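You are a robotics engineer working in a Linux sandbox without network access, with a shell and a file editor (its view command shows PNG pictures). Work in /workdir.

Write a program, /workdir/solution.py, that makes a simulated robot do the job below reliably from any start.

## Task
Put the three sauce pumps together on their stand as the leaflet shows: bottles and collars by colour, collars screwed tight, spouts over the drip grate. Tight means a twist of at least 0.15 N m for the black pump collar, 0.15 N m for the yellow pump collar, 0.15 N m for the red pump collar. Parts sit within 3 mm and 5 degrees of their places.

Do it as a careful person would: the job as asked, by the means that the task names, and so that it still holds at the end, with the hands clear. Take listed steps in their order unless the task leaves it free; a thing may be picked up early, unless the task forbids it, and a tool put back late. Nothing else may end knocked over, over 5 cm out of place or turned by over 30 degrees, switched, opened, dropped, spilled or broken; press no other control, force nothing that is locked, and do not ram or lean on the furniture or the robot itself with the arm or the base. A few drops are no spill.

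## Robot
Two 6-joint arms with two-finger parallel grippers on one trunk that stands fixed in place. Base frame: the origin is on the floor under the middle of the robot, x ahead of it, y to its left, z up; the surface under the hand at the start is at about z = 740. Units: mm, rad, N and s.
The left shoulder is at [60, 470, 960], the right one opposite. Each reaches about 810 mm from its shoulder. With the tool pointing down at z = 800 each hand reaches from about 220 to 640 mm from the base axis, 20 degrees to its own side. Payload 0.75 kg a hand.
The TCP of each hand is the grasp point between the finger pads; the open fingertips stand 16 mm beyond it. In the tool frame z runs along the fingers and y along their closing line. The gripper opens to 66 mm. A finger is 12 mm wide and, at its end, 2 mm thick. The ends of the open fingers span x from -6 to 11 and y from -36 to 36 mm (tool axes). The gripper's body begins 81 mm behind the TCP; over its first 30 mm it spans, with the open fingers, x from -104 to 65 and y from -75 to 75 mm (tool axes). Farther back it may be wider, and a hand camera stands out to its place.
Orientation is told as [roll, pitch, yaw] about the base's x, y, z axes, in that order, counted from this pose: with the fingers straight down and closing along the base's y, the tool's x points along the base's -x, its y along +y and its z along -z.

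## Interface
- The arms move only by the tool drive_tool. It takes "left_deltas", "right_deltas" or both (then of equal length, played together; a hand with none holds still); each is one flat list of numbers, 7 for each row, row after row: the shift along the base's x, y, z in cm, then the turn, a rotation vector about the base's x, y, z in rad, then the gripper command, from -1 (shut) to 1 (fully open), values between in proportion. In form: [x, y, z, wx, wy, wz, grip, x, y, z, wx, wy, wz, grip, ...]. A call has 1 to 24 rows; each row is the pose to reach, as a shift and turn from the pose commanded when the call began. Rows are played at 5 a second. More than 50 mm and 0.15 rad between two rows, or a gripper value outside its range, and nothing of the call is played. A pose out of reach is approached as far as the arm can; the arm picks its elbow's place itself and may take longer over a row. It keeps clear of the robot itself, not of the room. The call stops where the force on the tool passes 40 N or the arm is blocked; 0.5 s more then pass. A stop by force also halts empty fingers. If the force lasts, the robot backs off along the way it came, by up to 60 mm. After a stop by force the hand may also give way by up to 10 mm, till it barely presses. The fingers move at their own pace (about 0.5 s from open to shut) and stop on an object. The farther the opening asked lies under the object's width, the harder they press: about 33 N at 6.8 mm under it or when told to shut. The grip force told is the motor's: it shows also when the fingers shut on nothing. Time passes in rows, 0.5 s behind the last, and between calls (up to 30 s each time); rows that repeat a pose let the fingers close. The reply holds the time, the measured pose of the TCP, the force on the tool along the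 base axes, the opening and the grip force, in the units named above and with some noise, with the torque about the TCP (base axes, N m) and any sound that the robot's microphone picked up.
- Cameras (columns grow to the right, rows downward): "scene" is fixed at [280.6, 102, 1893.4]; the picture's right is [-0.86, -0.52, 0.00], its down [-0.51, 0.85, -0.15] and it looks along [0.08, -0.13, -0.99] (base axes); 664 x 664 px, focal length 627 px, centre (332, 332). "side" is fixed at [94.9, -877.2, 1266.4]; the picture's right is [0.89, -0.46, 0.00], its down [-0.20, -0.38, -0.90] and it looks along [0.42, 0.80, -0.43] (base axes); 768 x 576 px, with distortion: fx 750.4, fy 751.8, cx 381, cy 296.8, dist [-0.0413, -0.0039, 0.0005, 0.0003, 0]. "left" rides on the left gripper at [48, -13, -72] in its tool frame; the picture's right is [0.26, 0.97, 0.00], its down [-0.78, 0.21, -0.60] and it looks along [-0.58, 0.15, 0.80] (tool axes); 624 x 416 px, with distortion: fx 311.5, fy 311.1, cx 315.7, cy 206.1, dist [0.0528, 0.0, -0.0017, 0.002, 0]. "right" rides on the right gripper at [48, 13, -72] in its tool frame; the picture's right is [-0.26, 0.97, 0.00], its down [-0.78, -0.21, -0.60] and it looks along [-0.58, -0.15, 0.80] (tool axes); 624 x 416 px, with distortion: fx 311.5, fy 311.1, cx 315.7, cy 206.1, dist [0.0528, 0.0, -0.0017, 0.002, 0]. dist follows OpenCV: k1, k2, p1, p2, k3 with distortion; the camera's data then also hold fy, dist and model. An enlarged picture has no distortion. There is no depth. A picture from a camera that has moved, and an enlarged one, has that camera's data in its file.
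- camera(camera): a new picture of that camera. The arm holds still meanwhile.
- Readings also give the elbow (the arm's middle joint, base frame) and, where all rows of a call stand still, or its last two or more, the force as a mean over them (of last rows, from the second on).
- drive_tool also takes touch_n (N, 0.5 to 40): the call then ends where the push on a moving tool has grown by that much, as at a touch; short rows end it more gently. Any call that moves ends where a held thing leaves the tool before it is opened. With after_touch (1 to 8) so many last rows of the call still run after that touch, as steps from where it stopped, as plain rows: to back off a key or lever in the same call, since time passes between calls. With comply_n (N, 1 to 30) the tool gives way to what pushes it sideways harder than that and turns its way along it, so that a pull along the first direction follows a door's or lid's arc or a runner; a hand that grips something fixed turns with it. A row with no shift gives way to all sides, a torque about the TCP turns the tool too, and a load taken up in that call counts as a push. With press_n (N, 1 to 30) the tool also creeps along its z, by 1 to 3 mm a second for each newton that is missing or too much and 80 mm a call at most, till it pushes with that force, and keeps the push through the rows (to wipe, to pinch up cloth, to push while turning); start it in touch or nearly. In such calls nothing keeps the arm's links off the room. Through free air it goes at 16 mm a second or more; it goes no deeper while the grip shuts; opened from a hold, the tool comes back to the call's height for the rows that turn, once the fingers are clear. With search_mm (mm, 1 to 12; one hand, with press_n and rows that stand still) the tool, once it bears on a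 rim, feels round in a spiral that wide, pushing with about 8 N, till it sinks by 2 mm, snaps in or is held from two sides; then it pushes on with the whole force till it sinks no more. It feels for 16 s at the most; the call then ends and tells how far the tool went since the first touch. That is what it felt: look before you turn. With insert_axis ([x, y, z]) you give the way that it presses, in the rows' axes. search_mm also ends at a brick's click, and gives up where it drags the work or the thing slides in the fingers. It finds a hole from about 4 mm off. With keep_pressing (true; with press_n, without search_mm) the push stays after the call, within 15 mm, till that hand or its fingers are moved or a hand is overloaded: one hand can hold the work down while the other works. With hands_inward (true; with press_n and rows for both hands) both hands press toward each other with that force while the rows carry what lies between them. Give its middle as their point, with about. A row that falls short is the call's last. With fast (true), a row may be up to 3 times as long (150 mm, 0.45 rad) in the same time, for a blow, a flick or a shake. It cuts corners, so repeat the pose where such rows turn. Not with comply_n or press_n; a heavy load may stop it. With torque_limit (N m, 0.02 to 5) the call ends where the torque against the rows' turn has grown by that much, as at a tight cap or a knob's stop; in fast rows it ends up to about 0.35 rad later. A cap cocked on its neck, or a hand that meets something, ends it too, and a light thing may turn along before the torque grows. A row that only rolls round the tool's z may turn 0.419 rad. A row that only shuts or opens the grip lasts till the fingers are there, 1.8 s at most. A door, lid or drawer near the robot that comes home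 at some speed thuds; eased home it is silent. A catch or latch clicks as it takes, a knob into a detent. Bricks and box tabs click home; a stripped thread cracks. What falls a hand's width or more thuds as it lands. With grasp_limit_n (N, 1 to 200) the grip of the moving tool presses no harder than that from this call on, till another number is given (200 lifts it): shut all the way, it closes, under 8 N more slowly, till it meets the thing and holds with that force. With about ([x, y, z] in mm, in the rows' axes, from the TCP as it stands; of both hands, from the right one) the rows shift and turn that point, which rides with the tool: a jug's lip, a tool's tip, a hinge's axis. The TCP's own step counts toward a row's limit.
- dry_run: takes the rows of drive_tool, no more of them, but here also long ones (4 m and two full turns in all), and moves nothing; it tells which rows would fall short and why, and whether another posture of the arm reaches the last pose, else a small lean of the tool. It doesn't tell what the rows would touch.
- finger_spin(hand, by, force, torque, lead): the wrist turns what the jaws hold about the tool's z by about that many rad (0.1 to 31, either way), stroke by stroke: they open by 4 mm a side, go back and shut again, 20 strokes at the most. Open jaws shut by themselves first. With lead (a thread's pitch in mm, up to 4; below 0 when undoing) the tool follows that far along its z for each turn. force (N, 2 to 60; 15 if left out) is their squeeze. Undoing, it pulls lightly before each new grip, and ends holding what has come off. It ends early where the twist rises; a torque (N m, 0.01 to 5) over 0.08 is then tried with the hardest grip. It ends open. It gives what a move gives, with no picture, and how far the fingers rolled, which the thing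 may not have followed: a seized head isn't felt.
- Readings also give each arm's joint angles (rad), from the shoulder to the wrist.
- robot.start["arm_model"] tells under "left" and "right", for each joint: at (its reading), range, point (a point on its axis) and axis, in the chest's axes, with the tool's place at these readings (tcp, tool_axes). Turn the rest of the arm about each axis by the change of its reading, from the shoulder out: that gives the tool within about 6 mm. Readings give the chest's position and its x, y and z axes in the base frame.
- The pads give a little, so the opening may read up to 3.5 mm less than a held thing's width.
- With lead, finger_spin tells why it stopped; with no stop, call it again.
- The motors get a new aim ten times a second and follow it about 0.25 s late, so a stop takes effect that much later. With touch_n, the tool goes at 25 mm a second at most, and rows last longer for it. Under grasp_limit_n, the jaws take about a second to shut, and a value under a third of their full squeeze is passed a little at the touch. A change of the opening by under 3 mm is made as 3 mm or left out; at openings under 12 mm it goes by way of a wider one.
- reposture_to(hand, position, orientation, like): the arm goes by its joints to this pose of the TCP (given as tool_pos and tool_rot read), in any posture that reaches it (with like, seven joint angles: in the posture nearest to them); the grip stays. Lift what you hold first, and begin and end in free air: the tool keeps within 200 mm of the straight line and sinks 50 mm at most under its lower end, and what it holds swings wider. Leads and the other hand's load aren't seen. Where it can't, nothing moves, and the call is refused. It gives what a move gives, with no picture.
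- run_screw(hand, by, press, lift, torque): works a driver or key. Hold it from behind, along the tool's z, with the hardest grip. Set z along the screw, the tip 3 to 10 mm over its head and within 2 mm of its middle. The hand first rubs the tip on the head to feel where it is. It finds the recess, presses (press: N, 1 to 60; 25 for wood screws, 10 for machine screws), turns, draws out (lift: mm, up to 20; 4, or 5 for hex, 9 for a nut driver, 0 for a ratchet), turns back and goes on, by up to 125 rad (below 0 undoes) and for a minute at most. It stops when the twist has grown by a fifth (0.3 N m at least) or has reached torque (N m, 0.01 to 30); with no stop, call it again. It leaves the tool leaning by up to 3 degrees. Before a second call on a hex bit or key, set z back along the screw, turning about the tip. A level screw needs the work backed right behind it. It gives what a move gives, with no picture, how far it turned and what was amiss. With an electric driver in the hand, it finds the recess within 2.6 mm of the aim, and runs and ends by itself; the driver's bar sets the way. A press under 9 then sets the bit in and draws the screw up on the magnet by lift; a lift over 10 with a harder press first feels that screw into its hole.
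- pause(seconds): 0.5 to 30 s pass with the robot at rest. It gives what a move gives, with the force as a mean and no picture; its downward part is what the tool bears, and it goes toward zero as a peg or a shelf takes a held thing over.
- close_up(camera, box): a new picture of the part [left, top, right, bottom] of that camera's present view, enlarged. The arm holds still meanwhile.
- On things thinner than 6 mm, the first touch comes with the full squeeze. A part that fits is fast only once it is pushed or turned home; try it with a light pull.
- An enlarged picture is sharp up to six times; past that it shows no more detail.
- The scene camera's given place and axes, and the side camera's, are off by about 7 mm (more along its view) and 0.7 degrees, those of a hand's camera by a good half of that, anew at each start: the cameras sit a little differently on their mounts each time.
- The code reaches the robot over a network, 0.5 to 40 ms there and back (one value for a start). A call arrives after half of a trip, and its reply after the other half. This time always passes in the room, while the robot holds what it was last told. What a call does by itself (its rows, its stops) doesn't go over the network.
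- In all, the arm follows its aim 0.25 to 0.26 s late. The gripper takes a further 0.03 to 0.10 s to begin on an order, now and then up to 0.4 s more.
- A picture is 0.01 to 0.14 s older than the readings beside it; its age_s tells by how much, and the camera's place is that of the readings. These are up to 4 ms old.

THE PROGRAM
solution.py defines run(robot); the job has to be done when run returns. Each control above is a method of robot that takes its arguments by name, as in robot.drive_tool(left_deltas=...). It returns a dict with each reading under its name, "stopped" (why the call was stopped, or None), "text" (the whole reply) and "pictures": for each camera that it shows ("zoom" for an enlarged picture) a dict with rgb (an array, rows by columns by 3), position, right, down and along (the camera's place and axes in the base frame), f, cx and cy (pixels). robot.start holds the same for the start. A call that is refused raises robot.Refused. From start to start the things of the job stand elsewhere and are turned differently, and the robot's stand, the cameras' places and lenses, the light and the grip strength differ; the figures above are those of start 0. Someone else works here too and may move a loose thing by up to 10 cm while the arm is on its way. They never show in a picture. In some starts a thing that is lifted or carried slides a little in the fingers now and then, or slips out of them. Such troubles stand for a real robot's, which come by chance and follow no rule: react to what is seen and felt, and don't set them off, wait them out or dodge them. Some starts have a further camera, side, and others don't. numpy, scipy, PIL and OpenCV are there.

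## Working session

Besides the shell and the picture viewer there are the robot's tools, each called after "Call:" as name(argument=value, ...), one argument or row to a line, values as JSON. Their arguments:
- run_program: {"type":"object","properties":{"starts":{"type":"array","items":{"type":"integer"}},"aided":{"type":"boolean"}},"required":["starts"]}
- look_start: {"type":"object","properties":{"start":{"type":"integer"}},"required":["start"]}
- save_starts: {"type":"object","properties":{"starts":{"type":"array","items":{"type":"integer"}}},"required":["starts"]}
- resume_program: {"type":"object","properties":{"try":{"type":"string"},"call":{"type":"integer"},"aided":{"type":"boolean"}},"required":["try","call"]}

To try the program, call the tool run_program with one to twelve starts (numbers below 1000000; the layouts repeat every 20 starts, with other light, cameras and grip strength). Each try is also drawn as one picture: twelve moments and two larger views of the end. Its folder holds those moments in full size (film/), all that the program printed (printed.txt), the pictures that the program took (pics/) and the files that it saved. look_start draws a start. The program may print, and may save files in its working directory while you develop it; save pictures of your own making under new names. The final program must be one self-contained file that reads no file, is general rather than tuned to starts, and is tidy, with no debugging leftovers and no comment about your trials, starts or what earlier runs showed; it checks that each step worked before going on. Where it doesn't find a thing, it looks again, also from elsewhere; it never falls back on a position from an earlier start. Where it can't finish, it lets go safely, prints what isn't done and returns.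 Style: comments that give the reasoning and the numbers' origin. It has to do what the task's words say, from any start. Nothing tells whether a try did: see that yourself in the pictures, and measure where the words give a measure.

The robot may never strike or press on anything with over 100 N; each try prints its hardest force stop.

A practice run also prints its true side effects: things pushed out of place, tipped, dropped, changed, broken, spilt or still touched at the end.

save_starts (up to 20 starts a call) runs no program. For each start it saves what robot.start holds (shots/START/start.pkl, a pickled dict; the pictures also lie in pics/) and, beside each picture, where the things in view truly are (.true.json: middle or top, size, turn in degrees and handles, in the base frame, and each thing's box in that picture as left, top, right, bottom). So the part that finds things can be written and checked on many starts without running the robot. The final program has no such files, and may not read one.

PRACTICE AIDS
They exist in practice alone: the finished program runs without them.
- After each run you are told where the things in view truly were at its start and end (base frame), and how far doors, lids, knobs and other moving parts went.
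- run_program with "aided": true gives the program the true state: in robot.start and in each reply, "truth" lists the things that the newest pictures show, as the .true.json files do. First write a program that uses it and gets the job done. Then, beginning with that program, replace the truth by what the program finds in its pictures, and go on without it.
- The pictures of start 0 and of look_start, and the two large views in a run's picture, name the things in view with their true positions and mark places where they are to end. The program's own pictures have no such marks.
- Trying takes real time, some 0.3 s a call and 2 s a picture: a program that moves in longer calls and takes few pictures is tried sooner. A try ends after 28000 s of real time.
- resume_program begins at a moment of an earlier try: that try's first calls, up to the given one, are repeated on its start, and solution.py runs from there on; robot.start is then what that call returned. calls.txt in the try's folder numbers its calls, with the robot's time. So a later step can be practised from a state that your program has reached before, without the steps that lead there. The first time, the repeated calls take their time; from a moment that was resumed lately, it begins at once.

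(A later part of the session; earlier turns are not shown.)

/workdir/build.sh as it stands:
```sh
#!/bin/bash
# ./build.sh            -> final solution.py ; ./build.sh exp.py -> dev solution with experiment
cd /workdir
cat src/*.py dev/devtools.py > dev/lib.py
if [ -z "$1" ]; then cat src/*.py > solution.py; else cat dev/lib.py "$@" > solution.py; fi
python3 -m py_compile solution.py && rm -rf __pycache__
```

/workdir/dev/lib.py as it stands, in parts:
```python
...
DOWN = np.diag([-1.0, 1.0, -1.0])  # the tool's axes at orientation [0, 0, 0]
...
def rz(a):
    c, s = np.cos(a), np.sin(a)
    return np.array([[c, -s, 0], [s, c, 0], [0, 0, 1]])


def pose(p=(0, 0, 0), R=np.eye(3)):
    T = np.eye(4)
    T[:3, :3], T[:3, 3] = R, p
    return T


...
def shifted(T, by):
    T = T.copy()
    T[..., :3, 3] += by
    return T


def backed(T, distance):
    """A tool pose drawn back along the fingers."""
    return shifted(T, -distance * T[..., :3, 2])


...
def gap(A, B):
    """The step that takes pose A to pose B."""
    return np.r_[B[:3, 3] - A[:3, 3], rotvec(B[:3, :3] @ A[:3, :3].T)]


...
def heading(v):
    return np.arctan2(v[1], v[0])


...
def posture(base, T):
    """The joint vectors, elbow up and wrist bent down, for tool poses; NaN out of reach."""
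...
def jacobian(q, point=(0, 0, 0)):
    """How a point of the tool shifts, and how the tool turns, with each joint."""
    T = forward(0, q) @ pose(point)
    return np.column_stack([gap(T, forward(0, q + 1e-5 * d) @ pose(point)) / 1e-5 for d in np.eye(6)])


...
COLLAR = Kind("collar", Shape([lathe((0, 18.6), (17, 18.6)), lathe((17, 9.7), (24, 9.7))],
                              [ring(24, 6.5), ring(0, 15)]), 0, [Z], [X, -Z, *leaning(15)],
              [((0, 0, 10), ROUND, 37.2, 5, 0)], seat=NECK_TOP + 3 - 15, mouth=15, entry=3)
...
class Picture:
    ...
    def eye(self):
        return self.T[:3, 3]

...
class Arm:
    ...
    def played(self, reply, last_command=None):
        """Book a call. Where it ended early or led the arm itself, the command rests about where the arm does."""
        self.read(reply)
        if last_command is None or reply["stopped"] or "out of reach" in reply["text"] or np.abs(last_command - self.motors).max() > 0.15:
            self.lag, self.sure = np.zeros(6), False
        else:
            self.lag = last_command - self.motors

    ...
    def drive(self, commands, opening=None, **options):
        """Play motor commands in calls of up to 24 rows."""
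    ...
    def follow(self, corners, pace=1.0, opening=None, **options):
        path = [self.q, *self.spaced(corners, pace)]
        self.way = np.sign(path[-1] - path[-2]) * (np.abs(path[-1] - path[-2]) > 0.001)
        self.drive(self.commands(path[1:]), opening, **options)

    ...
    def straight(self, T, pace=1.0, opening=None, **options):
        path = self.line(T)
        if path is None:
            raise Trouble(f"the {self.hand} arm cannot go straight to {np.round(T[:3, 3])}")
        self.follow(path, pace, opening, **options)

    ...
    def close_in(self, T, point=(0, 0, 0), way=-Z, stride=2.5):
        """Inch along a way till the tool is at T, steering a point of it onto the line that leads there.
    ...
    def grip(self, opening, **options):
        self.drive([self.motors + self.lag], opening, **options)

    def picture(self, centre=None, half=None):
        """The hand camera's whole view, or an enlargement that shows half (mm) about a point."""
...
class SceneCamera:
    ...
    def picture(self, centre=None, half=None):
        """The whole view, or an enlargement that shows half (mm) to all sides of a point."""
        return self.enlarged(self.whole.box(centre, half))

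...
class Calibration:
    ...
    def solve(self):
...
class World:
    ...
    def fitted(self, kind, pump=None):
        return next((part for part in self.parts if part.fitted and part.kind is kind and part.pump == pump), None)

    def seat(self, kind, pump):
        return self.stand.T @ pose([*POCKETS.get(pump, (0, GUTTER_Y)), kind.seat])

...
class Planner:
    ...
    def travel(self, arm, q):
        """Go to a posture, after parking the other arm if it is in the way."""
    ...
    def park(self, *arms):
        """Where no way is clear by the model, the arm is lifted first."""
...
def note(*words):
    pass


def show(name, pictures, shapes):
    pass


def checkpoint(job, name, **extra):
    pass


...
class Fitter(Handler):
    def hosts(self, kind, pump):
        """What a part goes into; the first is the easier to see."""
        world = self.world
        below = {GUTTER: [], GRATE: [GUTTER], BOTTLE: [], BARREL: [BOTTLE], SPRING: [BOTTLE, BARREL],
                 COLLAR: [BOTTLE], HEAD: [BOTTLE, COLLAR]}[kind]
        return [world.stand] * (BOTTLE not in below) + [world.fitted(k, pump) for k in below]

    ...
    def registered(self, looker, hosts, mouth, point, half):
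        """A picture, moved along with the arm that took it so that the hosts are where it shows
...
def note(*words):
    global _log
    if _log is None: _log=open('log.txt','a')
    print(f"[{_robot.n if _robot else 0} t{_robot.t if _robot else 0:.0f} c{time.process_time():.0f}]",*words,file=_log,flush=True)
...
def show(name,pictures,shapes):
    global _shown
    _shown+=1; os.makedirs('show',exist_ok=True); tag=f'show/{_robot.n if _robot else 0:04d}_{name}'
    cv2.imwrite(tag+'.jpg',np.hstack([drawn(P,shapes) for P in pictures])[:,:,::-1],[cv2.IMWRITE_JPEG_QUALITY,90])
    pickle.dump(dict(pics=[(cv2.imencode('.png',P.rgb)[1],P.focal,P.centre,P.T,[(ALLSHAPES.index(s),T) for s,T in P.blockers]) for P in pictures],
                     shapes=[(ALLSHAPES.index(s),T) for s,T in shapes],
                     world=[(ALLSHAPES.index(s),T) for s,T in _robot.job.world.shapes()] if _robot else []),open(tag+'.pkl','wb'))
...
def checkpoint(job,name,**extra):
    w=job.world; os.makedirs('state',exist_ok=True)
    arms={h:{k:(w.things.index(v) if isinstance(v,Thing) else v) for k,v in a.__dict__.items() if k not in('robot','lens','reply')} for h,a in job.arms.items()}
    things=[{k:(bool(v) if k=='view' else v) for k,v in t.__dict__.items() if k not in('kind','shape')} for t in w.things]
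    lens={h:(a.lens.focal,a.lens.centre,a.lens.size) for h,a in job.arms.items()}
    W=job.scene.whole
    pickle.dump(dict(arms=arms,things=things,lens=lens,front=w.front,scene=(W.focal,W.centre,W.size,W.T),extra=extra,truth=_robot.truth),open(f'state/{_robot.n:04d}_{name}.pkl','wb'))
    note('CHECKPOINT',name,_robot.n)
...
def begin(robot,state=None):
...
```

```bash
cd /workdir && grep -v -e register -e locate runs/034_start5/log.txt | cut -c1-330
```

```text
[524 t673 c1] plans [('right', 0.53)]
[527 t679 c2] examine spring 1 [0.55 0.5  0.49] [-7.84 -1.98 -1.21 -0.29 11.24  0.52]
[527 t679 c2]   base [ 4.82 -0.89 -0.92]
[527 t679 c2] take spring right cost 0.01 tool [ 513.5  -186.15  776.99] [ 0.  0. -1.] grasp [-1.29  1.53 29.  ] 32.0
[529 t684 c2] examine spring 1 [0.56 0.52] [ 1.11  1.12  0.18 -0.    0.07 -0.  ]
[529 t684 c2]   both [ 1.05  1.07  0.18 -0.    0.07  0.02]
[529 t684 c2]   base [ 3.76 -1.97 -0.98]
[535 t690 c2]   miss [-0.08 -0.15  1.33 -0.   -0.    0.  ]
[536 t690 c2]   width 10.6 of 12.0
[538 t695 c3] observer 3.1488998080227972
[540 t697 c3] CHECKPOINT above 540
[542 t697 c3] sight spring to seat [  0.97  -0.69 -52.55  -2.54   2.3    0.05] TRUE [([-0.1, 30.1, 89.0], 253.0, 0), ([84.2, 28.9, 140.0], 195.0, 0), ([-85.1, 27.1, 89.0], 210.0, 0)]
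[546 t699 c3] sight spring to seat [  0.39  -1.26 -44.78  -1.38  -1.54   0.02] TRUE [([-0.1, 30.1, 89.0], 253.0, 0), ([83.1, 29.9, 133.0], 195.0, 3), ([-85.1, 27.1, 89.0], 210.0, 0)]
[557 t708 c4]   down 0.6757007214009718 [(-0.4, 1.3, 11.8, -2), (0.9, -0.5, 7.3, 1), (-0.2, -0.4, 5.4, 1), (-0.5, -0.2, 2.7, 0), (-0.5, -0.1, 0.3, 0), (1.2, 0.3, -0.8, 1), (-0.3, -0.3, -4.9, 0), (-0.6, 0.6, -7.7, 0), (-0.8, 0.7, -7.8, 0), (-0.4, 0.3, -7.9, 0), (0.1, 0.0, -7.9, 0), (0.2, -0.0, -8.3, 1)]
[559 t708 c4] sight spring to seat [ -0.67  -1.25 -23.65  -2.36   2.8    0.07] TRUE [([-0.1, 30.1, 89.0], 253.0, 0), ([83.2, 28.9, 113.0], 195.0, 3), ([-85.1, 27.1, 89.0], 210.0, 0)]
[559 t708 c4]   depth 9.359610444685359 wanted 9
[559 t708 c4] CHECKPOINT in 559
[563 t711 c4] check spring 0.0 [0. 0. 0. 0. 0. 0.] TRUE [([-0.1, 30.1, 89.0], 253.0, 0), ([85.0, 31.0, 89.0], 183.0, 0), ([-85.1, 27.1, 89.0], 210.0, 0)]
[563 t711 c4] CHECKPOINT spring-red 563
[563 t711 c4] plans [('left', 0.06)]
[565 t714 c5] examine black collar 1 [0.77 0.68 0.67] [ 1.58  3.39 -2.16  2.11 -0.82 -1.68]
[565 t714 c5]   base [-0.92  0.13  1.1 ]
[565 t714 c5] take black collar left cost 0.0 tool [487.37 244.14 768.15] [-0.  0. -1.] grasp [ 0.68  1.88 21.  ] 57.2
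[567 t720 c5] examine black collar 1 [0.8  0.71] [-0.37 -0.31 -0.18 -0.02 -0.03 -0.72]
[567 t720 c5]   both [-0.1  -0.25 -0.46  0.02  0.01  0.44]
[567 t720 c5]   base [-0.99  0.04  1.63]
[573 t725 c5]   miss [ 0.07 -0.81 -0.37 -0.   -0.    0.  ]
[574 t727 c5]   width 36.8 of 37.2
[578 t738 c6] observer 3.3707549020592067
[579 t744 c6] CHECKPOINT above 579
[581 t744 c7] sight black collar to seat [ -1.08   3.19 -36.22   1.45   2.73   0.06] TRUE [([-82.2, 28.3, 145.0], 261.0, 1)]
[586 t747 c7] sight black collar to seat [ -2.25   0.28 -27.2   -0.11   0.43   0.05] TRUE [([-84.2, 29.2, 136.0], 261.0, 3)]
[596 t754 c7]   down 10.563705006310215 [(2.2, -0.3, 12.2, 1), (-0.3, -0.7, 8.9, 1), (-0.5, -0.6, 8.1, 2), (0.1, 0.5, 6.6, 1), (-0.1, 0.6, 3.2, 0), (0.1, 0.2, 1.2, 1), (0.2, -0.0, -1.2, 0), (0.2, -0.4, -3.0, 1), (0.8, -0.9, -3.3, 2), (0.4, -0.9, -4.2, 2), (0.6, -1.0, -4.4, 4)]
[598 t754 c7] sight black collar to seat [ -0.89   0.77 -11.63   0.56   2.     0.02] TRUE [([-84.2, 28.2, 120.0], 262.0, 0)]
[598 t754 c7]   depth 3.374972841822 wanted 15
[598 t754 c7] CHECKPOINT in 598
[602 t757 c8] check black collar 0.6358542560732707 [ 0.24  0.78  7.11  0.74 -0.09 -0.  ] TRUE [([-85.1, 27.1, 115.0], 262.0, 0)]
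[602 t757 c8] CHECKPOINT collar-black 602
[602 t757 c8] plans [('left', 0.1)]
[604 t761 c8] examine yellow collar 1 [0.75 0.72 0.71] [ 1.12  7.21  0.29  1.96 -0.69  2.36]
[604 t761 c8]   base [ 0.78 -3.81  3.4 ]
[604 t761 c8] take yellow collar left cost 0.08 tool [496.07 378.41 769.76] [ 0.16  0.06 -0.98] grasp [-0.02  0.06 21.18] 57.2
[606 t767 c9] examine yellow collar 1 [0.73 0.72] [ 3.05 -1.95  1.53 -0.    0.01 -3.41]
[606 t767 c9]   both [ 2.78 -2.14  1.8  -0.01  0.   -4.19]
[606 t767 c9]   base [-1.89 -1.38  2.45]
[612 t772 c9]   miss [-1.94 -0.23 -0.61  0.    0.   -0.  ]
[613 t774 c9]   width 35.8 of 37.2
[617 t786 c10] observer 3.1434391363010072
[618 t792 c10] CHECKPOINT above 618
[620 t792 c10] sight yellow collar to seat [  2.32   3.37 -35.47   0.22  -0.96   0.1 ] TRUE [([-85.1, 27.1, 115.0], 262.0, 0)]
[624 t794 c10] sight yellow collar to seat [ -0.99   0.47 -26.82   0.16  -0.25   0.03] TRUE [([-85.1, 27.1, 115.0], 262.0, 0)]
[636 t803 c10]   down 8.296076244270807 [(1.0, -0.5, 11.8, 0), (-0.4, 0.5, 9.8, 0), (0.2, 0.3, 10.1, 0), (0.1, -0.1, 8.6, 1), (0.3, -0.3, 7.3, 1), (0.6, -0.7, 6.1, 1), (-0.2, 0.3, 2.8, 0), (-0.6, 0.2, 0.9, 0), (-0.8, 1.0, -3.0, 0), (-1.2, 1.0, -5.8, 0), (-0.6, -0.6, -6.5, 1), (-0.3, -0.9, -6.6, 2), (0.2, -1.3, -6.7, 4)]
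[638 t803 c11] sight yellow collar to seat [-0.16  0.27 -7.74 -1.39 -1.05 -0.09] TRUE [([-85.1, 27.1, 115.0], 262.0, 0)]
[638 t803 c11]   depth 7.253551775720894 wanted 15
[638 t803 c11] CHECKPOINT in 638
[642 t806 c11] check yellow collar 0.5924706509870447 [-0.5   0.21  7.38  1.06  0.37 -0.  ] TRUE [([-85.1, 27.1, 115.0], 262.0, 0)]
[642 t806 c11] CHECKPOINT collar-yellow 642
[642 t806 c11] plans [('left', 0.39)]
[644 t811 c12] examine red collar 1 [0.74 0.64 0.67] [ 0.26 -2.65 -1.38  2.11 -0.77  7.75]
[644 t811 c12]   base [0.92 5.49 2.8 ]
[644 t811 c12] take red collar left cost 0.38 tool [488.55 306.49 766.13] [-0.47  0.18 -0.87] grasp [ 3.62  6.26 18.53] 57.2
[646 t814 c12] examine red collar 1 [0.83 0.73] [-0.03  4.14  0.24 -0.03  0.    0.06]
[646 t814 c12]   both [ 0.09  3.99  0.2  -0.03  0.01  0.73]
[646 t814 c12]   base [0.77 1.32 2.88]
[653 t821 c12]   miss [-0.89  0.37 -2.12  0.    0.01 -0.  ]
[654 t822 c12]   width 36.2 of 37.2
[659 t838 c13] observer 2.7941150610592342
[660 t844 c13] CHECKPOINT above 660
[662 t844 c14] sight red collar to seat [ -0.43   3.1  -35.79  -1.59   0.08   0.26] TRUE [([-85.1, 27.1, 115.0], 262.0, 0)]
[666 t846 c14] sight red collar to seat [  0.28   1.37 -26.84  -0.35   0.1    0.24] TRUE [([-85.1, 27.1, 115.0], 262.0, 0)]
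[675 t853 c14]   down 14.845735776217794 [(-0.3, -1.4, 11.8, 0), (0.6, 2.0, 10.2, 0), (-0.3, -0.3, 10.9, -2), (-0.1, -1.1, 8.5, -1), (-0.3, -0.4, 6.8, 0), (-0.2, -0.9, 5.9, 1), (-0.3, -0.6, 4.2, 0), (0.1, -0.0, 2.7, 2), (0.4, 0.5, -0.2, 1), (0.6, 0.2, -0.2, 4)]
[677 t853 c14] sight red collar to seat [ -0.57   4.14 -15.69   1.62   0.29   0.19] TRUE [([-85.1, 27.1, 115.0], 262.0, 0)]
[677 t853 c14]   depth -0.6728964450986723 wanted 15
[680 t855 c15] sight red collar to seat [  1.13   6.43 -37.11   1.83   0.03   0.32] TRUE [([-85.1, 27.1, 115.0], 262.0, 0)]
[686 t859 c15] sight red collar to seat [  0.42   2.94 -27.21   0.33  -0.28  -0.18] TRUE [([-85.1, 27.1, 115.0], 262.0, 0)]
[698 t868 c15]   down 12.33252613459888 [(-0.4, -2.9, 12.2, -1), (0.5, -1.7, 10.1, 0), (0.5, -0.7, 9.8, 0), (-0.3, 0.6, 6.8, 0), (-0.5, 0.2, 6.7, 0), (-0.0, -0.3, 6.3, 2), (0.2, -0.8, 4.5, 3), (0.1, 0.1, 0.2, 1), (0.1, 0.0, -1.7, 0), (-0.1, 0.3, -3.0, 1), (0.3, -0.1, -2.9, 2), (0.5, -0.5, -2.7, 3), (0.8, -1.2, -2.7, 4)]
[700 t868 c15] sight red collar to seat [ -0.31   2.9  -12.53   0.86  -0.11   0.15] TRUE [([-85.1, 27.1, 115.0], 262.0, 0)]
[700 t868 c15]   depth 2.4825577961096315 wanted 15
[700 t868 c15] CHECKPOINT in 700
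[704 t871 c16] check red collar 0.5947679539296883 [ 0.93 -1.82 10.27 13.25  7.12 -0.89] TRUE [([-85.1, 27.1, 115.0], 262.0, 0)]
[704 t871 c16] CHECKPOINT collar-red 704
```

View /workdir/runs/034_start5/film.png

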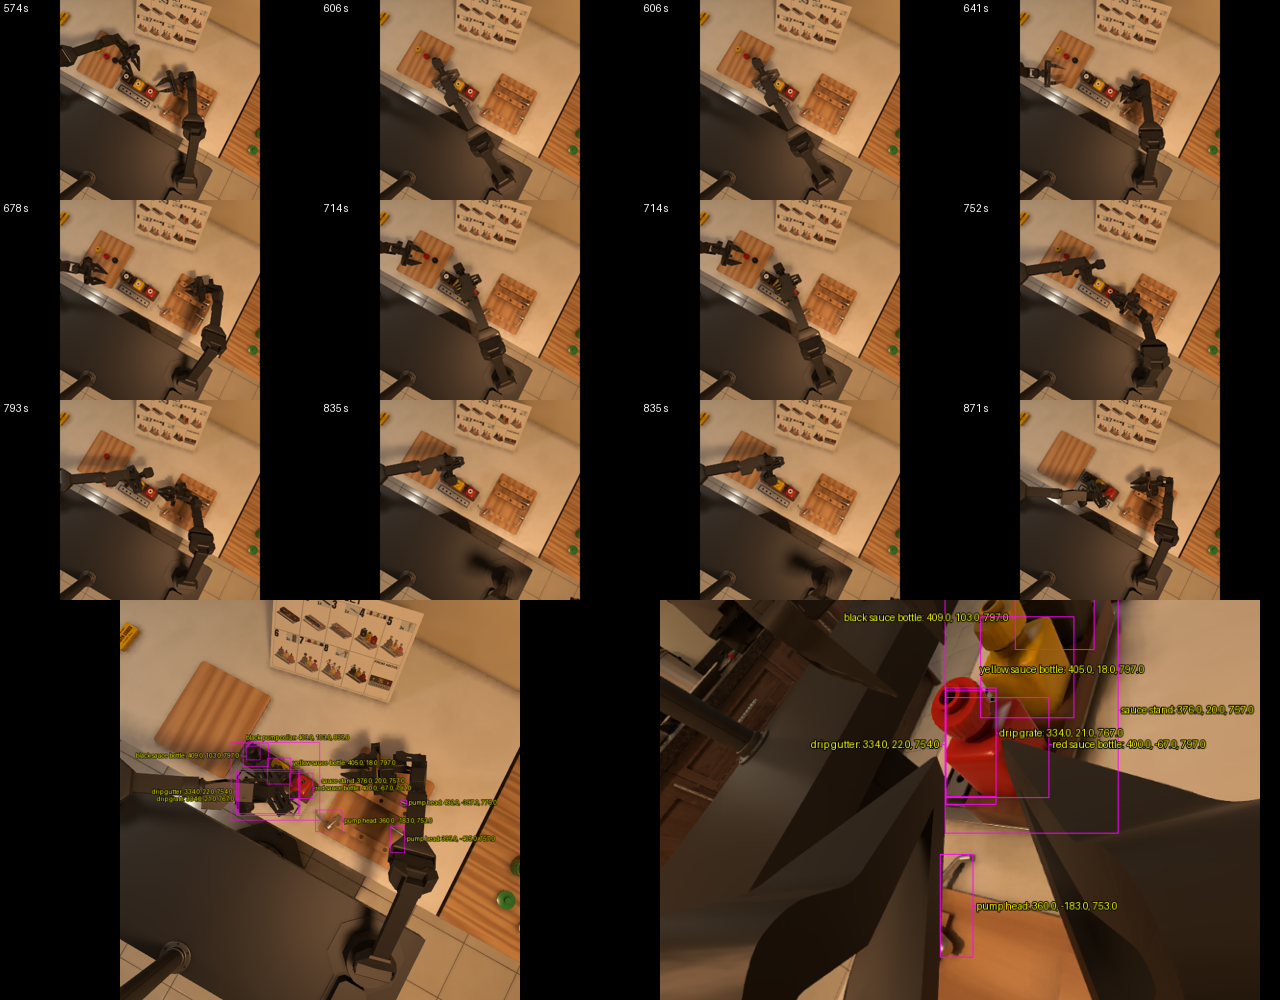

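```bash
cd /workdir && cat > dev/e14.py <<'E'
def tr(robot,key='collar'):
    return [(i['centre'],i['yaw'],i['tilt']) for i in robot.truth if key in i['name']]
def _run(robot):
    job,e=begin(robot,'/workdir/runs/034_start5/state/0704_collar-red.pkl'); A=job.arms; robot=job.robot; w=job.world; P=job.planner
    pump='black'; arm=A['left']; part=w.fitted(COLLAR,pump); part.T=shifted(w.seat(COLLAR,pump),Z*7)
    P.park(A['right'])
    c=part.T[:3,3]; tool=pose(c+Z*21,rz(heading(c-arm.base))@DOWN)
    arm.opening=52; P.travel(arm,posture(arm.base,backed(tool,35)))
    job.registered(arm,job.hosts(COLLAR,pump),c,c,60)
    arm.straight(backed(tool,14),pace=.4); arm.close_in(tool,stride=3); note('miss',gap(arm.tool,tool),arm.q)
    checkpoint(job,'spin',tool=tool)
    arm.grip(0); arm.picture(); note('gripped',arm.width,gap(arm.tool,tool),tr(robot))
    for by in (1.5,3.1,6.2,6.2,6.2):
        r=robot.finger_spin(hand='left',by=by,force=15,torque=0.25,lead=3); arm.played(r); arm.opening=arm.width
        note(by,gap(arm.tool,tool)*[1,1,1,57,57,57],arm.width,r['stopped'],[l for l in r['text'].split('\n') if not l.startswith(('left_','right','chest'))],[k for k in r if not k.startswith(('left','right'))])
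        p=arm.picture(c,60); note(tr(robot)); show('spin',[p],[(COLLAR.shape,part.T)])
def run(robot):
    try: _run(robot)
    except Exception as e:
        import traceback; note(traceback.format_exc())
E
./build.sh dev/e14.py
```

```text
(no output)
```

Call:
resume_program(
  try="runs/034_start5",
  call=704,
  aided=true,
)

```text
start 5: the program ran to its end; ended at 968 s after 22 calls; force stops 0; side effects: pumps bottle0 is still touched; pumps collar0 is still touched; picture: runs/035_start5/film.png
truly, at the start (base frame, mm): sauce stand middle [497.0, -22.0, 757.0], turned -91.0 degrees; black sauce bottle middle [651.0, 333.0, 795.0], turned -136.0 degrees; pump barrel middle [605.0, -419.0, 758.0], turned 22.0 degrees; pump spring middle [336.0, -131.0, 751.0], turned 105.0 degrees; pump head middle [494.0, -397.0, 775.0], turned -168.0 degrees; yellow sauce bottle middle [609.0, 223.0, 799.0], turned 4.0 degrees; pump barrel middle [644.0, -335.0, 749.0], turned -2.0 degrees; pump spring middle [502.0, -185.0, 759.0], turned 91.0 degrees; pump head middle [397.0, -405.0, 757.0], turned -82.0 degrees; red sauce bottle middle [558.0, 398.0, 799.0], turned -89.0 degrees; pump barrel middle [641.0, -255.0, 753.0], turned 103.0 degrees; pump spring middle [444.0, -262.0, 759.0], turned -35.0 degrees; pump head middle [362.0, -183.0, 753.0], turned -116.0 degrees; drip gutter middle [404.0, 311.0, 756.0], turned -89.0 degrees; drip grate middle [337.0, 311.0, 758.0], turned -89.0 degrees; black pump collar middle [478.0, 248.0, 760.0], turned -176.0 degrees
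truly, at the end (base frame, mm): sauce stand middle [376.0, 20.0, 757.0], turned -94.0 degrees; black sauce bottle middle [409.0, 104.0, 798.0], turned -94.0 degrees; pump barrel middle [409.0, 105.0, 805.0], turned 85.0 degrees; pump head middle [492.0, -397.0, 775.0], turned -168.0 degrees; yellow sauce bottle middle [405.0, 18.0, 797.0], turned -4.0 degrees; pump barrel middle [404.0, 19.0, 804.0], turned 8.0 degrees; pump spring middle [401.0, -68.0, 829.0], turned 88.0 degrees; pump head middle [395.0, -405.0, 757.0], turned -82.0 degrees; red sauce bottle middle [400.0, -67.0, 797.0], turned 176.0 degrees; pump barrel middle [400.0, -67.0, 804.0], turned -151.0 degrees; pump head middle [360.0, -183.0, 753.0], turned -117.0 degrees; drip gutter middle [334.0, 22.0, 754.0], turned -94.0 degrees; drip grate middle [334.0, 21.0, 767.0], turned -94.0 degrees; black pump collar middle [409.0, 106.0, 854.0], turned 11.0 degrees; yellow pump collar middle [405.0, 18.0, 855.0], turned -176.0 degrees; red pump collar middle [402.0, -71.0, 857.0], turned 74.0 degrees
```

```bash
cd /workdir && cut -c1-420 runs/035_start5/log.txt; grep spin runs/035_start5/trace.txt | cut -c1-200; cat dev/sh.py; ls runs/035_start5/show
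```

```text
[709 t885 c1]   register left black bottle 0.73 [-1.25  3.06 -1.35] [-0.33  0.38 -0.14]
[714 t889 c1] miss [ 0.51 -0.15 -0.38 -0.01  0.   -0.  ] [-0.81  0.66  1.24  0.    1.24 -0.01]
[714 t889 c1] CHECKPOINT spin 714
[716 t890 c1] gripped 36.8 [-0.36 -0.22 -0.15 -0.01  0.   -0.  ] [([408.0, 102.0, 855.0], 168.0, 1), ([405.0, 18.0, 855.0], -176.0, 0)]
[717 t897 c1] 1.5 [ 2.59 -0.41  2.15 -0.14 -0.54 85.59] 57.0 None ['t: 896.9', 'fingers rolled: 1.501', 'strokes: 2'] ['stopped', 'text', 't', 'chest position', 'chest axes', 'fingers rolled', 'strokes', 'truth', 'pictures']
[718 t897 c1] [([410.0, 103.0, 854.0], 83.0, 0), ([405.0, 18.0, 855.0], -176.0, 0)]
[719 t962 c1] 3.1 [ -0.24   1.52  12.57  -1.49  -2.64 164.43] 45.8 the grip shut on nothing ['t: 961.9', 'fingers rolled: 1.257', 'strokes: 3', 'stopped: the grip shut on nothing'] ['stopped', 'text', 't', 'chest position', 'chest axes', 'fingers rolled', 'strokes', 'truth', 'pictures']
[720 t962 c1] [([410.0, 106.0, 855.0], 12.0, 2), ([405.0, 18.0, 855.0], -176.0, 0)]
[721 t964 c1] 6.2 [ -0.06   1.82  12.55  -1.26  -2.39 164.32] 45.4 the jaws are shut, and hold nothing ['t: 964.0', 'fingers rolled: 0.0', 'strokes: 0', 'stopped: the jaws are shut, and hold nothing'] ['stopped', 'text', 't', 'chest position', 'chest axes', 'fingers rolled', 'strokes', 'truth', 'pictures']
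[722 t964 c1] [([409.0, 106.0, 855.0], 11.0, 2), ([405.0, 18.0, 855.0], -176.0, 0)]
[723 t966 c1] 6.2 [  0.04   1.92  12.55  -1.24  -2.39 164.1 ] 45.1 the jaws are shut, and hold nothing ['t: 966.0', 'fingers rolled: 0.0', 'strokes: 0', 'stopped: the jaws are shut, and hold nothing'] ['stopped', 'text', 't', 'chest position', 'chest axes', 'fingers rolled', 'strokes', 'truth', 'pictures']
[724 t966 c1] [([409.0, 106.0, 854.0], 11.0, 2), ([405.0, 18.0, 855.0], -176.0, 0)]
[725 t968 c1] 6.2 [  0.04   1.92  12.55  -1.24  -2.39 164.1 ] 45.1 the jaws are shut, and hold nothing ['t: 968.1', 'fingers rolled: 0.0', 'strokes: 0', 'stopped: the jaws are shut, and hold nothing'] ['stopped', 'text', 't', 'chest position', 'chest axes', 'fingers rolled', 'strokes', 'truth', 'pictures']
[726 t968 c1] [([409.0, 106.0, 854.0], 11.0, 2), ([405.0, 18.0, 855.0], -176.0, 0)]
#717 t896.9 finger_spin {'hand': 'left', 'by': 1.5, 'force': 15, 'torque': 0.25, 'lead': 3} l:[410.7, 103.2, 854.6] F[5.0, -4.7, 4.2] w57.0  ['fingers rolled: 1.501', 'strokes: 2']
#719 t961.9 finger_spin {'hand': 'left', 'by': 3.1, 'force': 15, 'torque': 0.25, 'lead': 3} l:[413.6, 101.3, 844.3] F[-1.9, 0.2, -0.5] w45.8 the grip shut on nothing ['fingers rolled: 1.257', 'strokes
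#721 t964.0 finger_spin {'hand': 'left', 'by': 6.2, 'force': 15, 'torque': 0.25, 'lead': 3} l:[413.4, 101.0, 844.3] F[0.1, -1.8, -1.2] w45.4 the jaws are shut, and hold nothing ['fingers rolled: 0.0',
#723 t966.0 finger_spin {'hand': 'left', 'by': 6.2, 'force': 15, 'torque': 0.25, 'lead': 3} l:[413.3, 100.9, 844.3] F[3.7, -4.9, -0.5] w45.1 the jaws are shut, and hold nothing ['fingers rolled: 0.0',
#725 t968.1 finger_spin {'hand': 'left', 'by': 6.2, 'force': 15, 'torque': 0.25, 'lead': 3} l:[413.3, 100.9, 844.3] F[3.4, -3.9, 0.6] w45.1 the jaws are shut, and hold nothing ['fingers rolled: 0.0', 
import sys,glob,cv2,numpy as np
run=sys.argv[1]; ims=[]
for n in sys.argv[2:]:
    for f in sorted(glob.glob(f'/workdir/runs/{run}/show/{int(n):04d}_*.jpg')):
        im=cv2.imread(f)
        for k in range(0,im.shape[1],624):
            p=im[:416,k:k+624].copy(); cv2.putText(p,f.split('/')[-1][:-4],(4,16),0,.55,(255,255,255),2); ims.append(cv2.copyMakeBorder(p,0,416-p.shape[0],0,624-p.shape[1],0))
cols=2 if len(ims)<=4 else 3
while len(ims)%cols: ims.append(0*ims[0])
cv2.imwrite('/workdir/pics/a.png',np.vstack([np.hstack(ims[k:k+cols]) for k in range(0,len(ims),cols)]))
0718_spin.jpg
0718_spin.pkl
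0720_spin.jpg
0720_spin.pkl
0722_spin.jpg
0722_spin.pkl
0724_spin.jpg
0724_spin.pkl
0726_spin.jpg
0726_spin.pkl
```

```bash
cd /workdir && cat > dev/e14.py <<'E'
def tr(robot,key='collar'):
    return [(i['centre'],i['yaw'],i['tilt']) for i in robot.truth if key in i['name'] and ('black' in i['name'])]
def _run(robot):
    job,e=begin(robot,'/workdir/runs/035_start5/state/0714_spin.pkl'); A=job.arms; robot=job.robot; w=job.world; P=job.planner
    pump='black'; arm=A['left']; part=w.fitted(COLLAR,pump); tool=e['tool']; c=part.T[:3,3]; E5=np.eye(6)[5]
    def st(tag):
        r=arm.reply; note(tag,'off',gap(arm.tool,tool)[:3],'q5 %.2f'%arm.q[5],'lag',(arm.lag*1000).round(),'w',arm.width,r['left_gripper_force'],'F',r['left_wrist_force'],'T',r['left_torque'],r['stopped'],[l for l in r['text'].split('\n') if not l.startswith(('left','right','chest','t:','stopped'))])
        p=arm.picture(c,60); note('     ',tr(robot),tr(robot,'bottle')); show('spin',[p],[(COLLAR.shape,part.T)])
    for stroke in range(4):
        q=arm.q.copy(); q[5]=-2.6; arm.follow([q]); st('back')
        arm.grip(0,grasp_limit_n=12); st('grip')
        for call in range(4):
            step=np.linalg.solve(jacobian(arm.q),[0,0,-3*0.13/6.28,0,0,0])+E5*0.13
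            try: arm.drive(list(arm.motors+arm.lag+np.arange(1,11)[:,None]*step),torque_limit=0.3)
            except Trouble as t:
                st('stop')
                for k in range(8):
                    arm.drive(list(arm.motors+arm.lag+np.r_[1,2,2,2][:,None]*E5*0.015)); st('more')
                arm.grip(50); st('open'); return
            st('turn')
        arm.grip(50); st('open')
def run(robot):
    try: _run(robot)
    except Exception as e:
        import traceback; note(traceback.format_exc())
E
./build.sh dev/e14.py
```

```text
(no output)
```

Call:
resume_program(
  try="runs/035_start5",
  call=714,
  aided=true,
)

```text
start 5: the program ran to its end; ended at 968 s after 63 calls; force stops 0; side effects: pumps collar2 is still touched; picture: runs/036_start5/film.png
truly, at the start (base frame, mm): sauce stand middle [497.0, -22.0, 757.0], turned -91.0 degrees; black sauce bottle middle [651.0, 333.0, 795.0], turned -136.0 degrees; pump barrel middle [605.0, -419.0, 758.0], turned 22.0 degrees; pump spring middle [336.0, -131.0, 751.0], turned 105.0 degrees; pump head middle [494.0, -397.0, 775.0], turned -168.0 degrees; yellow sauce bottle middle [609.0, 223.0, 799.0], turned 4.0 degrees; pump barrel middle [644.0, -335.0, 749.0], turned -2.0 degrees; pump spring middle [502.0, -185.0, 759.0], turned 91.0 degrees; pump head middle [397.0, -405.0, 757.0], turned -82.0 degrees; red sauce bottle middle [558.0, 398.0, 799.0], turned -89.0 degrees; pump barrel middle [641.0, -255.0, 753.0], turned 103.0 degrees; pump spring middle [444.0, -262.0, 759.0], turned -35.0 degrees; pump head middle [362.0, -183.0, 753.0], turned -116.0 degrees; drip gutter middle [404.0, 311.0, 756.0], turned -89.0 degrees; drip grate middle [337.0, 311.0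, 758.0], turned -89.0 degrees; black pump collar middle [478.0, 248.0, 760.0], turned -176.0 degrees
truly, at the end (base frame, mm): sauce stand middle [371.0, 22.0, 757.0], turned -92.0 degrees; black sauce bottle middle [404.0, 106.0, 797.0], turned -92.0 degrees; pump barrel middle [403.0, 106.0, 804.0], turned 88.0 degrees; pump head middle [492.0, -397.0, 775.0], turned -168.0 degrees; yellow sauce bottle middle [401.0, 21.0, 797.0], turned -2.0 degrees; pump head middle [395.0, -405.0, 757.0], turned -82.0 degrees; red sauce bottle middle [398.0, -65.0, 797.0], turned 178.0 degrees; pump barrel middle [397.0, -64.0, 804.0], turned -151.0 degrees; pump head middle [360.0, -183.0, 753.0], turned -117.0 degrees; drip gutter middle [329.0, 22.0, 754.0], turned -92.0 degrees; drip grate middle [329.0, 21.0, 767.0], turned -92.0 degrees; black pump collar middle [404.0, 106.0, 849.0], turned 158.0 degrees; yellow pump collar middle [401.0, 21.0, 855.0], turned -174.0 degrees; red pump collar middle [122.0, 31.0, 155.0], turned 118.0 degrees; bottle board middle [459.0, 306.0, 744.0], turned -90.0 degrees; sauce pump leaflet middle [845.0, 45.0, 873.0], turned -79.0 degrees
```

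```bash
cd /workdir && cut -c1-300 runs/036_start5/log.txt
```

```text
[716 t895 c0] back off [ 2.4  -0.91  2.77] q5 -2.60 lag [ 1. -9. -8. -2. -0. -3.] w 52.2 0.2 F [-7.8, 8.8, 1.2] T [-0.02, -0.12, -0.09] None []
[717 t895 c0]       [([409.0, 103.0, 855.0], 168.0, 0)] [([409.0, 103.0, 797.0], -94.0, 0)]
[718 t897 c0] grip off [ 2.2  -0.82  2.77] q5 -2.61 lag [  0. -10.  -6.  -2.  -1.   6.] w 36.8 12.0 F [-3.9, 5.6, 1.9] T [0.06, 0.25, -0.02] None []
[719 t897 c1]       [([409.0, 103.0, 855.0], 168.0, 0)] [([409.0, 103.0, 797.0], -94.0, 0)]
[720 t900 c1] turn off [ 2.29 -1.31  3.67] q5 -1.31 lag [-0. -9. -9. -1.  1.  9.] w 36.5 12.0 F [1.9, -0.4, 5.5] T [-0.03, 0.06, 0.11] None []
[721 t900 c1]       [([411.0, 102.0, 855.0], 96.0, 1)] [([411.0, 103.0, 797.0], -94.0, 1)]
[722 t902 c1] turn off [ 1.08 -3.21  3.78] q5 -0.01 lag [-4. -8. -9. -2. -2. 10.] w 36.5 10.7 F [1.0, 0.7, 4.7] T [0.17, 0.28, 0.13] None []
[723 t902 c1]       [([412.0, 100.0, 855.0], 23.0, 2)] [([411.0, 102.0, 798.0], -94.0, 2)]
[724 t905 c1] turn off [ 0.86 -2.31  4.36] q5 1.29 lag [-4. -8. -9. -2.  2. 11.] w 36.5 10.9 F [2.2, -0.1, 4.1] T [0.22, 0.35, 0.09] None []
[725 t905 c1]       [([409.0, 99.0, 854.0], -51.0, 3)] [([409.0, 102.0, 798.0], -94.0, 3)]
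[726 t907 c1] turn off [ 1.19 -1.92  5.18] q5 2.59 lag [ -2. -10.  -7.  -4.  -1.   8.] w 36.5 11.2 F [-3.5, 3.4, 1.8] T [0.25, 0.0, 0.02] None []
[727 t907 c1]       [([407.0, 103.0, 853.0], -126.0, 2)] [([409.0, 103.0, 798.0], -94.0, 2)]
[728 t908 c1] open off [ 1.28 -1.72  5.17] q5 2.60 lag [ -2. -10.  -6.  -1.  -1.   2.] w 50.6 0.1 F [-5.7, 5.6, 1.8] T [0.09, -0.03, -0.02] None []
[729 t908 c1]       [([410.0, 103.0, 853.0], -125.0, 0)] [([410.0, 103.0, 797.0], -94.0, 0)]
[732 t920 c1] back off [ 1.47 -0.71  6.16] q5 -2.60 lag [ -0. -12.  -6.  -2.   2.  -1.] w 50.6 0.0 F [1.5, -1.4, 2.3] T [0.15, 0.26, 0.0] None []
[733 t920 c1]       [([410.0, 103.0, 853.0], -125.0, 0)] [([410.0, 103.0, 797.0], -94.0, 0)]
[734 t921 c1] grip off [ 1.67 -0.41  6.46] q5 -2.60 lag [ -0. -13.  -5.  -0.   2.  -0.] w 36.2 12.2 F [1.9, -2.7, 4.1] T [0.12, 0.41, -0.05] None []
[735 t921 c1]       [([409.0, 103.0, 853.0], -125.0, 1)] [([409.0, 103.0, 797.0], -94.0, 1)]
[736 t924 c1] turn off [ 2.77 -1.    7.48] q5 -1.32 lag [  1. -12.  -9.  -2.   1.  14.] w 36.2 12.1 F [-1.0, 1.6, 3.8] T [-0.25, -0.23, 0.07] None []
[737 t924 c1]       [([411.0, 102.0, 852.0], 161.0, 1)] [([411.0, 103.0, 797.0], -94.0, 1)]
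[738 t926 c1] turn off [ 1.36 -3.1   7.2 ] q5 -0.01 lag [ -3. -10.  -8.  -4.  -3.  12.] w 36.2 12.6 F [0.8, -0.2, 6.7] T [0.26, 0.21, 0.03] None []
[739 t926 c1]       [([412.0, 100.0, 852.0], 88.0, 2)] [([411.0, 102.0, 798.0], -94.0, 2)]
[740 t929 c1] turn off [ 1.26 -2.8   7.3 ] q5 1.29 lag [ -3. -11.  -6.  -3.  -5.  10.] w 36.2 12.2 F [-10.1, 11.4, 0.7] T [-0.06, -0.12, 0.05] None []
[741 t929 c1]       [([408.0, 100.0, 852.0], 13.0, 3)] [([409.0, 102.0, 799.0], -94.0, 3)]
[742 t932 c1] turn off [ 0.97 -2.51  7.7 ] q5 2.59 lag [ -3. -11.  -4.  -4.  -6.  10.] w 36.2 11.7 F [-6.8, 8.2, 2.0] T [0.22, 0.19, 0.06] None []
[743 t932 c1]       [([407.0, 103.0, 852.0], -61.0, 2)] [([409.0, 103.0, 799.0], -94.0, 2)]
[744 t932 c1] open off [ 1.67 -2.    7.9 ] q5 2.59 lag [ -1. -11.  -5.  -4.  -5.   7.] w 50.2 0.1 F [-8.7, 9.6, 1.6] T [0.08, -0.05, 0.01] None []
[745 t932 c1]       [([410.0, 103.0, 850.0], -61.0, 0)] [([410.0, 103.0, 797.0], -94.0, 0)]
[748 t944 c1] back off [ 1.47 -0.81  8.98] q5 -2.61 lag [  0. -14.  -3.  -4.  -1.   3.] w 50.2 0.0 F [-1.3, -0.2, 1.8] T [0.02, 0.03, 0.01] None []
[749 t944 c1]       [([410.0, 103.0, 850.0], -61.0, 0)] [([410.0, 103.0, 797.0], -94.0, 0)]
[750 t946 c1] grip off [ 1.67 -0.71  9.08] q5 -2.61 lag [  0. -14.  -3.  -3.  -1.   3.] w 36.2 12.9 F [-1.6, 1.3, 1.9] T [0.01, -0.12, -0.05] None []
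[751 t946 c1]       [([409.0, 103.0, 850.0], -61.0, 1)] [([409.0, 103.0, 797.0], -94.0, 1)]
[752 t948 c1] turn off [ 2.26 -1.49 10.  ] q5 -1.31 lag [  0. -14.  -5.  -3.  -3.  10.] w 36.2 12.7 F [-3.7, 4.8, 3.4] T [-0.18, -0.15, 0.09] None []
[753 t948 c1]       [([411.0, 102.0, 850.0], -135.0, 0)] [([410.0, 103.0, 797.0], -94.0, 0)]
[754 t951 c1] turn off [ 1.64 -2.89 10.7 ] q5 -0.03 lag [ -3. -12.  -9.  -2.  -1.  30.] w 36.8 13.8 F [3.3, -3.1, 4.7] T [0.24, 0.23, 0.37] None []
[755 t951 c1]       [([411.0, 102.0, 850.0], 159.0, 1)] [([410.0, 103.0, 798.0], -95.0, 1)]
[756 t954 c1] turn off [ -4.78 -10.82  10.78] q5 1.27 lag [-17. -11.  -9. -19.  -8.  28.] w 31.7 10.8 F [4.6, 2.0, 8.0] T [0.39, 0.27, 0.37] None []
[757 t954 c1]       [([410.0, 98.0, 850.0], 156.0, 3)] [([410.0, 101.0, 798.0], -94.0, 3)]
[758 t956 c1] stop off [-13.43 -10.52   8.13] q5 2.08 lag [0. 0. 0. 0. 0. 0.] w 3.8 1.7 F [4.3, -3.8, 1.6] T [0.06, 0.15, 0.03] stopped in row 8 (left hand): the held thing left the tool; the commanded pose is now the measured one []
[759 t956 c1]       [([399.0, 103.0, 851.0], 158.0, 3)] [([402.0, 104.0, 799.0], -92.0, 3)]
[760 t958 c1] more off [-14.14 -11.02   7.93] q5 2.10 lag [-1.  0.  0. -1.  0. 14.] w 0.0 19.3 F [5.2, -4.2, 1.0] T [0.24, 0.14, 0.01] None ['heard: thud']
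[761 t958 c1]       [([399.0, 102.0, 851.0], 158.0, 4)] [([402.0, 104.0, 799.0], -92.0, 4)]
[762 t959 c1] more off [-14.25 -10.83   8.02] q5 2.13 lag [-2.  1. -1.  2.  3. 12.] w 0.0 19.6 F [5.6, -4.9, 2.3] T [0.26, 0.17, 0.01] None []
[763 t959 c1]       [([399.0, 102.0, 851.0], 158.0, 3)] [([402.0, 104.0, 799.0], -92.0, 3)]
[764 t960 c1] more off [-14.03 -11.12   7.94] q5 2.16 lag [-1.  0.  0. -1. -1. 12.] w 0.0 19.3 F [-4.9, 4.8, -1.7] T [-0.16, -0.3, -0.01] None []
[765 t960 c1]       [([399.0, 103.0, 851.0], 158.0, 3)] [([401.0, 104.0, 799.0], -92.0, 3)]
[766 t962 c1] more off [-14.24 -10.83   7.92] q5 2.19 lag [-2. -0.  1.  2.  0. 13.] w 0.0 19.5 F [5.1, -3.7, 0.8] T [0.2, 0.1, 0.01] None []
[767 t962 c1]       [([399.0, 103.0, 851.0], 158.0, 3)] [([401.0, 104.0, 799.0], -92.0, 3)]
[768 t963 c2] more off [-14.14 -11.23   7.73] q5 2.23 lag [-3. -0.  2.  3. -2.  5.] w 0.0 19.6 F [-5.8, 6.9, -1.4] T [-0.17, -0.28, -0.02] None []
[769 t963 c2]       [([399.0, 103.0, 851.0], 158.0, 3)] [([401.0, 105.0, 799.0], -92.0, 3)]
[770 t964 c2] more off [-14.45 -10.93   7.71] q5 2.25 lag [-4.  1.  1.  4.  1.  9.] w 0.0 19.9 F [5.6, -5.7, 1.4] T [0.29, 0.14, 0.02] None []
[771 t964 c2]       [([399.0, 103.0, 851.0], 158.0, 3)] [([401.0, 105.0, 799.0], -92.0, 3)]
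[772 t966 c2] more off [-14.25 -11.13   7.62] q5 2.28 lag [-4.  0.  2.  6. -2.  9.] w 0.0 19.4 F [-4.4, 6.3, -2.2] T [-0.18, -0.26, 0.01] None []
[773 t966 c2]       [([399.0, 104.0, 851.0], 158.0, 3)] [([401.0, 105.0, 799.0], -92.0, 3)]
[774 t967 c2] more off [-14.35 -11.13   7.61] q5 2.31 lag [-4.  0.  2.  6. -2.  8.] w 0.0 19.6 F [-7.9, 7.7, -2.3] T [-0.21, -0.3, 0.03] None []
[775 t967 c2]       [([399.0, 104.0, 851.0], 158.0, 3)] [([401.0, 105.0, 799.0], -92.0, 3)]
[776 t968 c2] open off [-14.16 -10.33   8.  ] q5 2.32 lag [-4. -0.  1.  8.  2.  5.] w 50.2 0.1 F [5.3, -5.2, 1.2] T [0.24, 0.09, 0.0] None []
[777 t968 c2]       [([404.0, 106.0, 849.0], 158.0, 0)] [([404.0, 106.0, 797.0], -92.0, 0)]
```

```bash
cd /workdir
ls -t pics | head -80 | tr '\n' ' '; ls -t pics | grep -i leaf; cat shots/0/pics/*scene*.true.json | head -c 1500
```

```text
a.png d5.png d16.png d4.png d14.png d3.png d9.png d8.png d2.png d7.png d1.png d6.png d0.png b.png c.png m4.png m3.png m2.png m1.png m0.png {"time_s": 0.0, "things": [{"name": "sauce stand", "centre": [502.0, 7.0, 757.0], "size": [260.0, 134.0, 34.0], "yaw": -91.0, "tilt": 0, "foot_top_z": [740.0, 774.0], "box": [188, 248, 327, 405]}, {"name": "black sauce bottle", "centre": [572.0, 291.0, 799.0], "size": [55.0, 55.0, 102.0], "yaw": -92.0, "tilt": 0, "foot_top_z": [748.0, 850.0], "box": [106, 420, 161, 463]}, {"name": "pump barrel", "centre": [642.0, -202.0, 754.0], "size": [27.0, 27.0, 93.0], "yaw": -56.0, "tilt": 78, "foot_top_z": [729.0, 778.0], "box": [230, 185, 280, 200]}, {"name": "pump spring", "centre": [430.0, -352.0, 759.0], "size": [12.0, 12.0, 22.0], "yaw": -127.0, "tilt": 0, "foot_top_z": [748.0, 770.0], "box": [387, 179, 394, 189]}, {"name": "pump head", "centre": [379.0, -163.0, 752.0], "size": [26.0, 85.0, 60.0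], "yaw": -61.0, "tilt": 71, "foot_top_z": [725.0, 778.0], "box": [340, 259, 387, 292]}, {"name": "yellow sauce bottle", "centre": [664.0, 252.0, 795.0], "size": [55.0, 55.0, 102.0], "yaw": -102.0, "tilt": 10, "foot_top_z": [740.0, 850.0], "box": [74, 370, 134, 418]}, {"name": "pump barrel", "centre": [623.0, -329.0, 757.0], "size": [27.0, 27.0, 93.0], "yaw": -71.0, "tilt": 84, "foot_top_z": [736.0, 778.0], "box": [274, 140, 323, 155]}, {"name": "pump spring", "centre": [280.0, -244.0, 746.0], "size": [12.0, 12.0, 22.0], "yaw": -83.0, "tilt": 90, "foot_top_z": [738.0, 753.0], "box": [424, 268, 437, 278]}, {"name": "pump head", "centre": [312.0, -326.0, 752.0], "size": [26.0, 85.0, 60.0], "ya
```

```bash
cd /workdir && ls runs/013_start3/pics | head -30; python3 - <<'E'
import cv2,glob,numpy as np
fs=sorted(glob.glob('runs/021_start0/pics/*zoom*.png'))[:14]
ims=[cv2.resize(cv2.imread(f),(312,208)) for f in fs]
for im,f in zip(ims,fs): cv2.putText(im,f.split('/')[-1],(3,14),0,.5,(255,255,255),1)
while len(ims)%4: ims.append(0*ims[0])
cv2.imwrite('pics/a.png',np.vstack([np.hstack(ims[k:k+4]) for k in range(0,len(ims),4)]))
E
```

```text
000_left.json
000_left.png
000_right.json
000_right.png
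000_scene.json
000_scene.png
000_side.json
000_side.png
004_zoom.json
004_zoom.png
005_zoom.json
005_zoom.png
009_zoom.json
009_zoom.png
010_zoom.json
010_zoom.png
012_zoom.json
012_zoom.png
013_zoom.json
013_zoom.png
016_zoom.json
016_zoom.png
017_zoom.json
017_zoom.png
019_zoom.json
019_zoom.png
020_zoom.json
020_zoom.png
023_zoom.json
023_zoom.png
```

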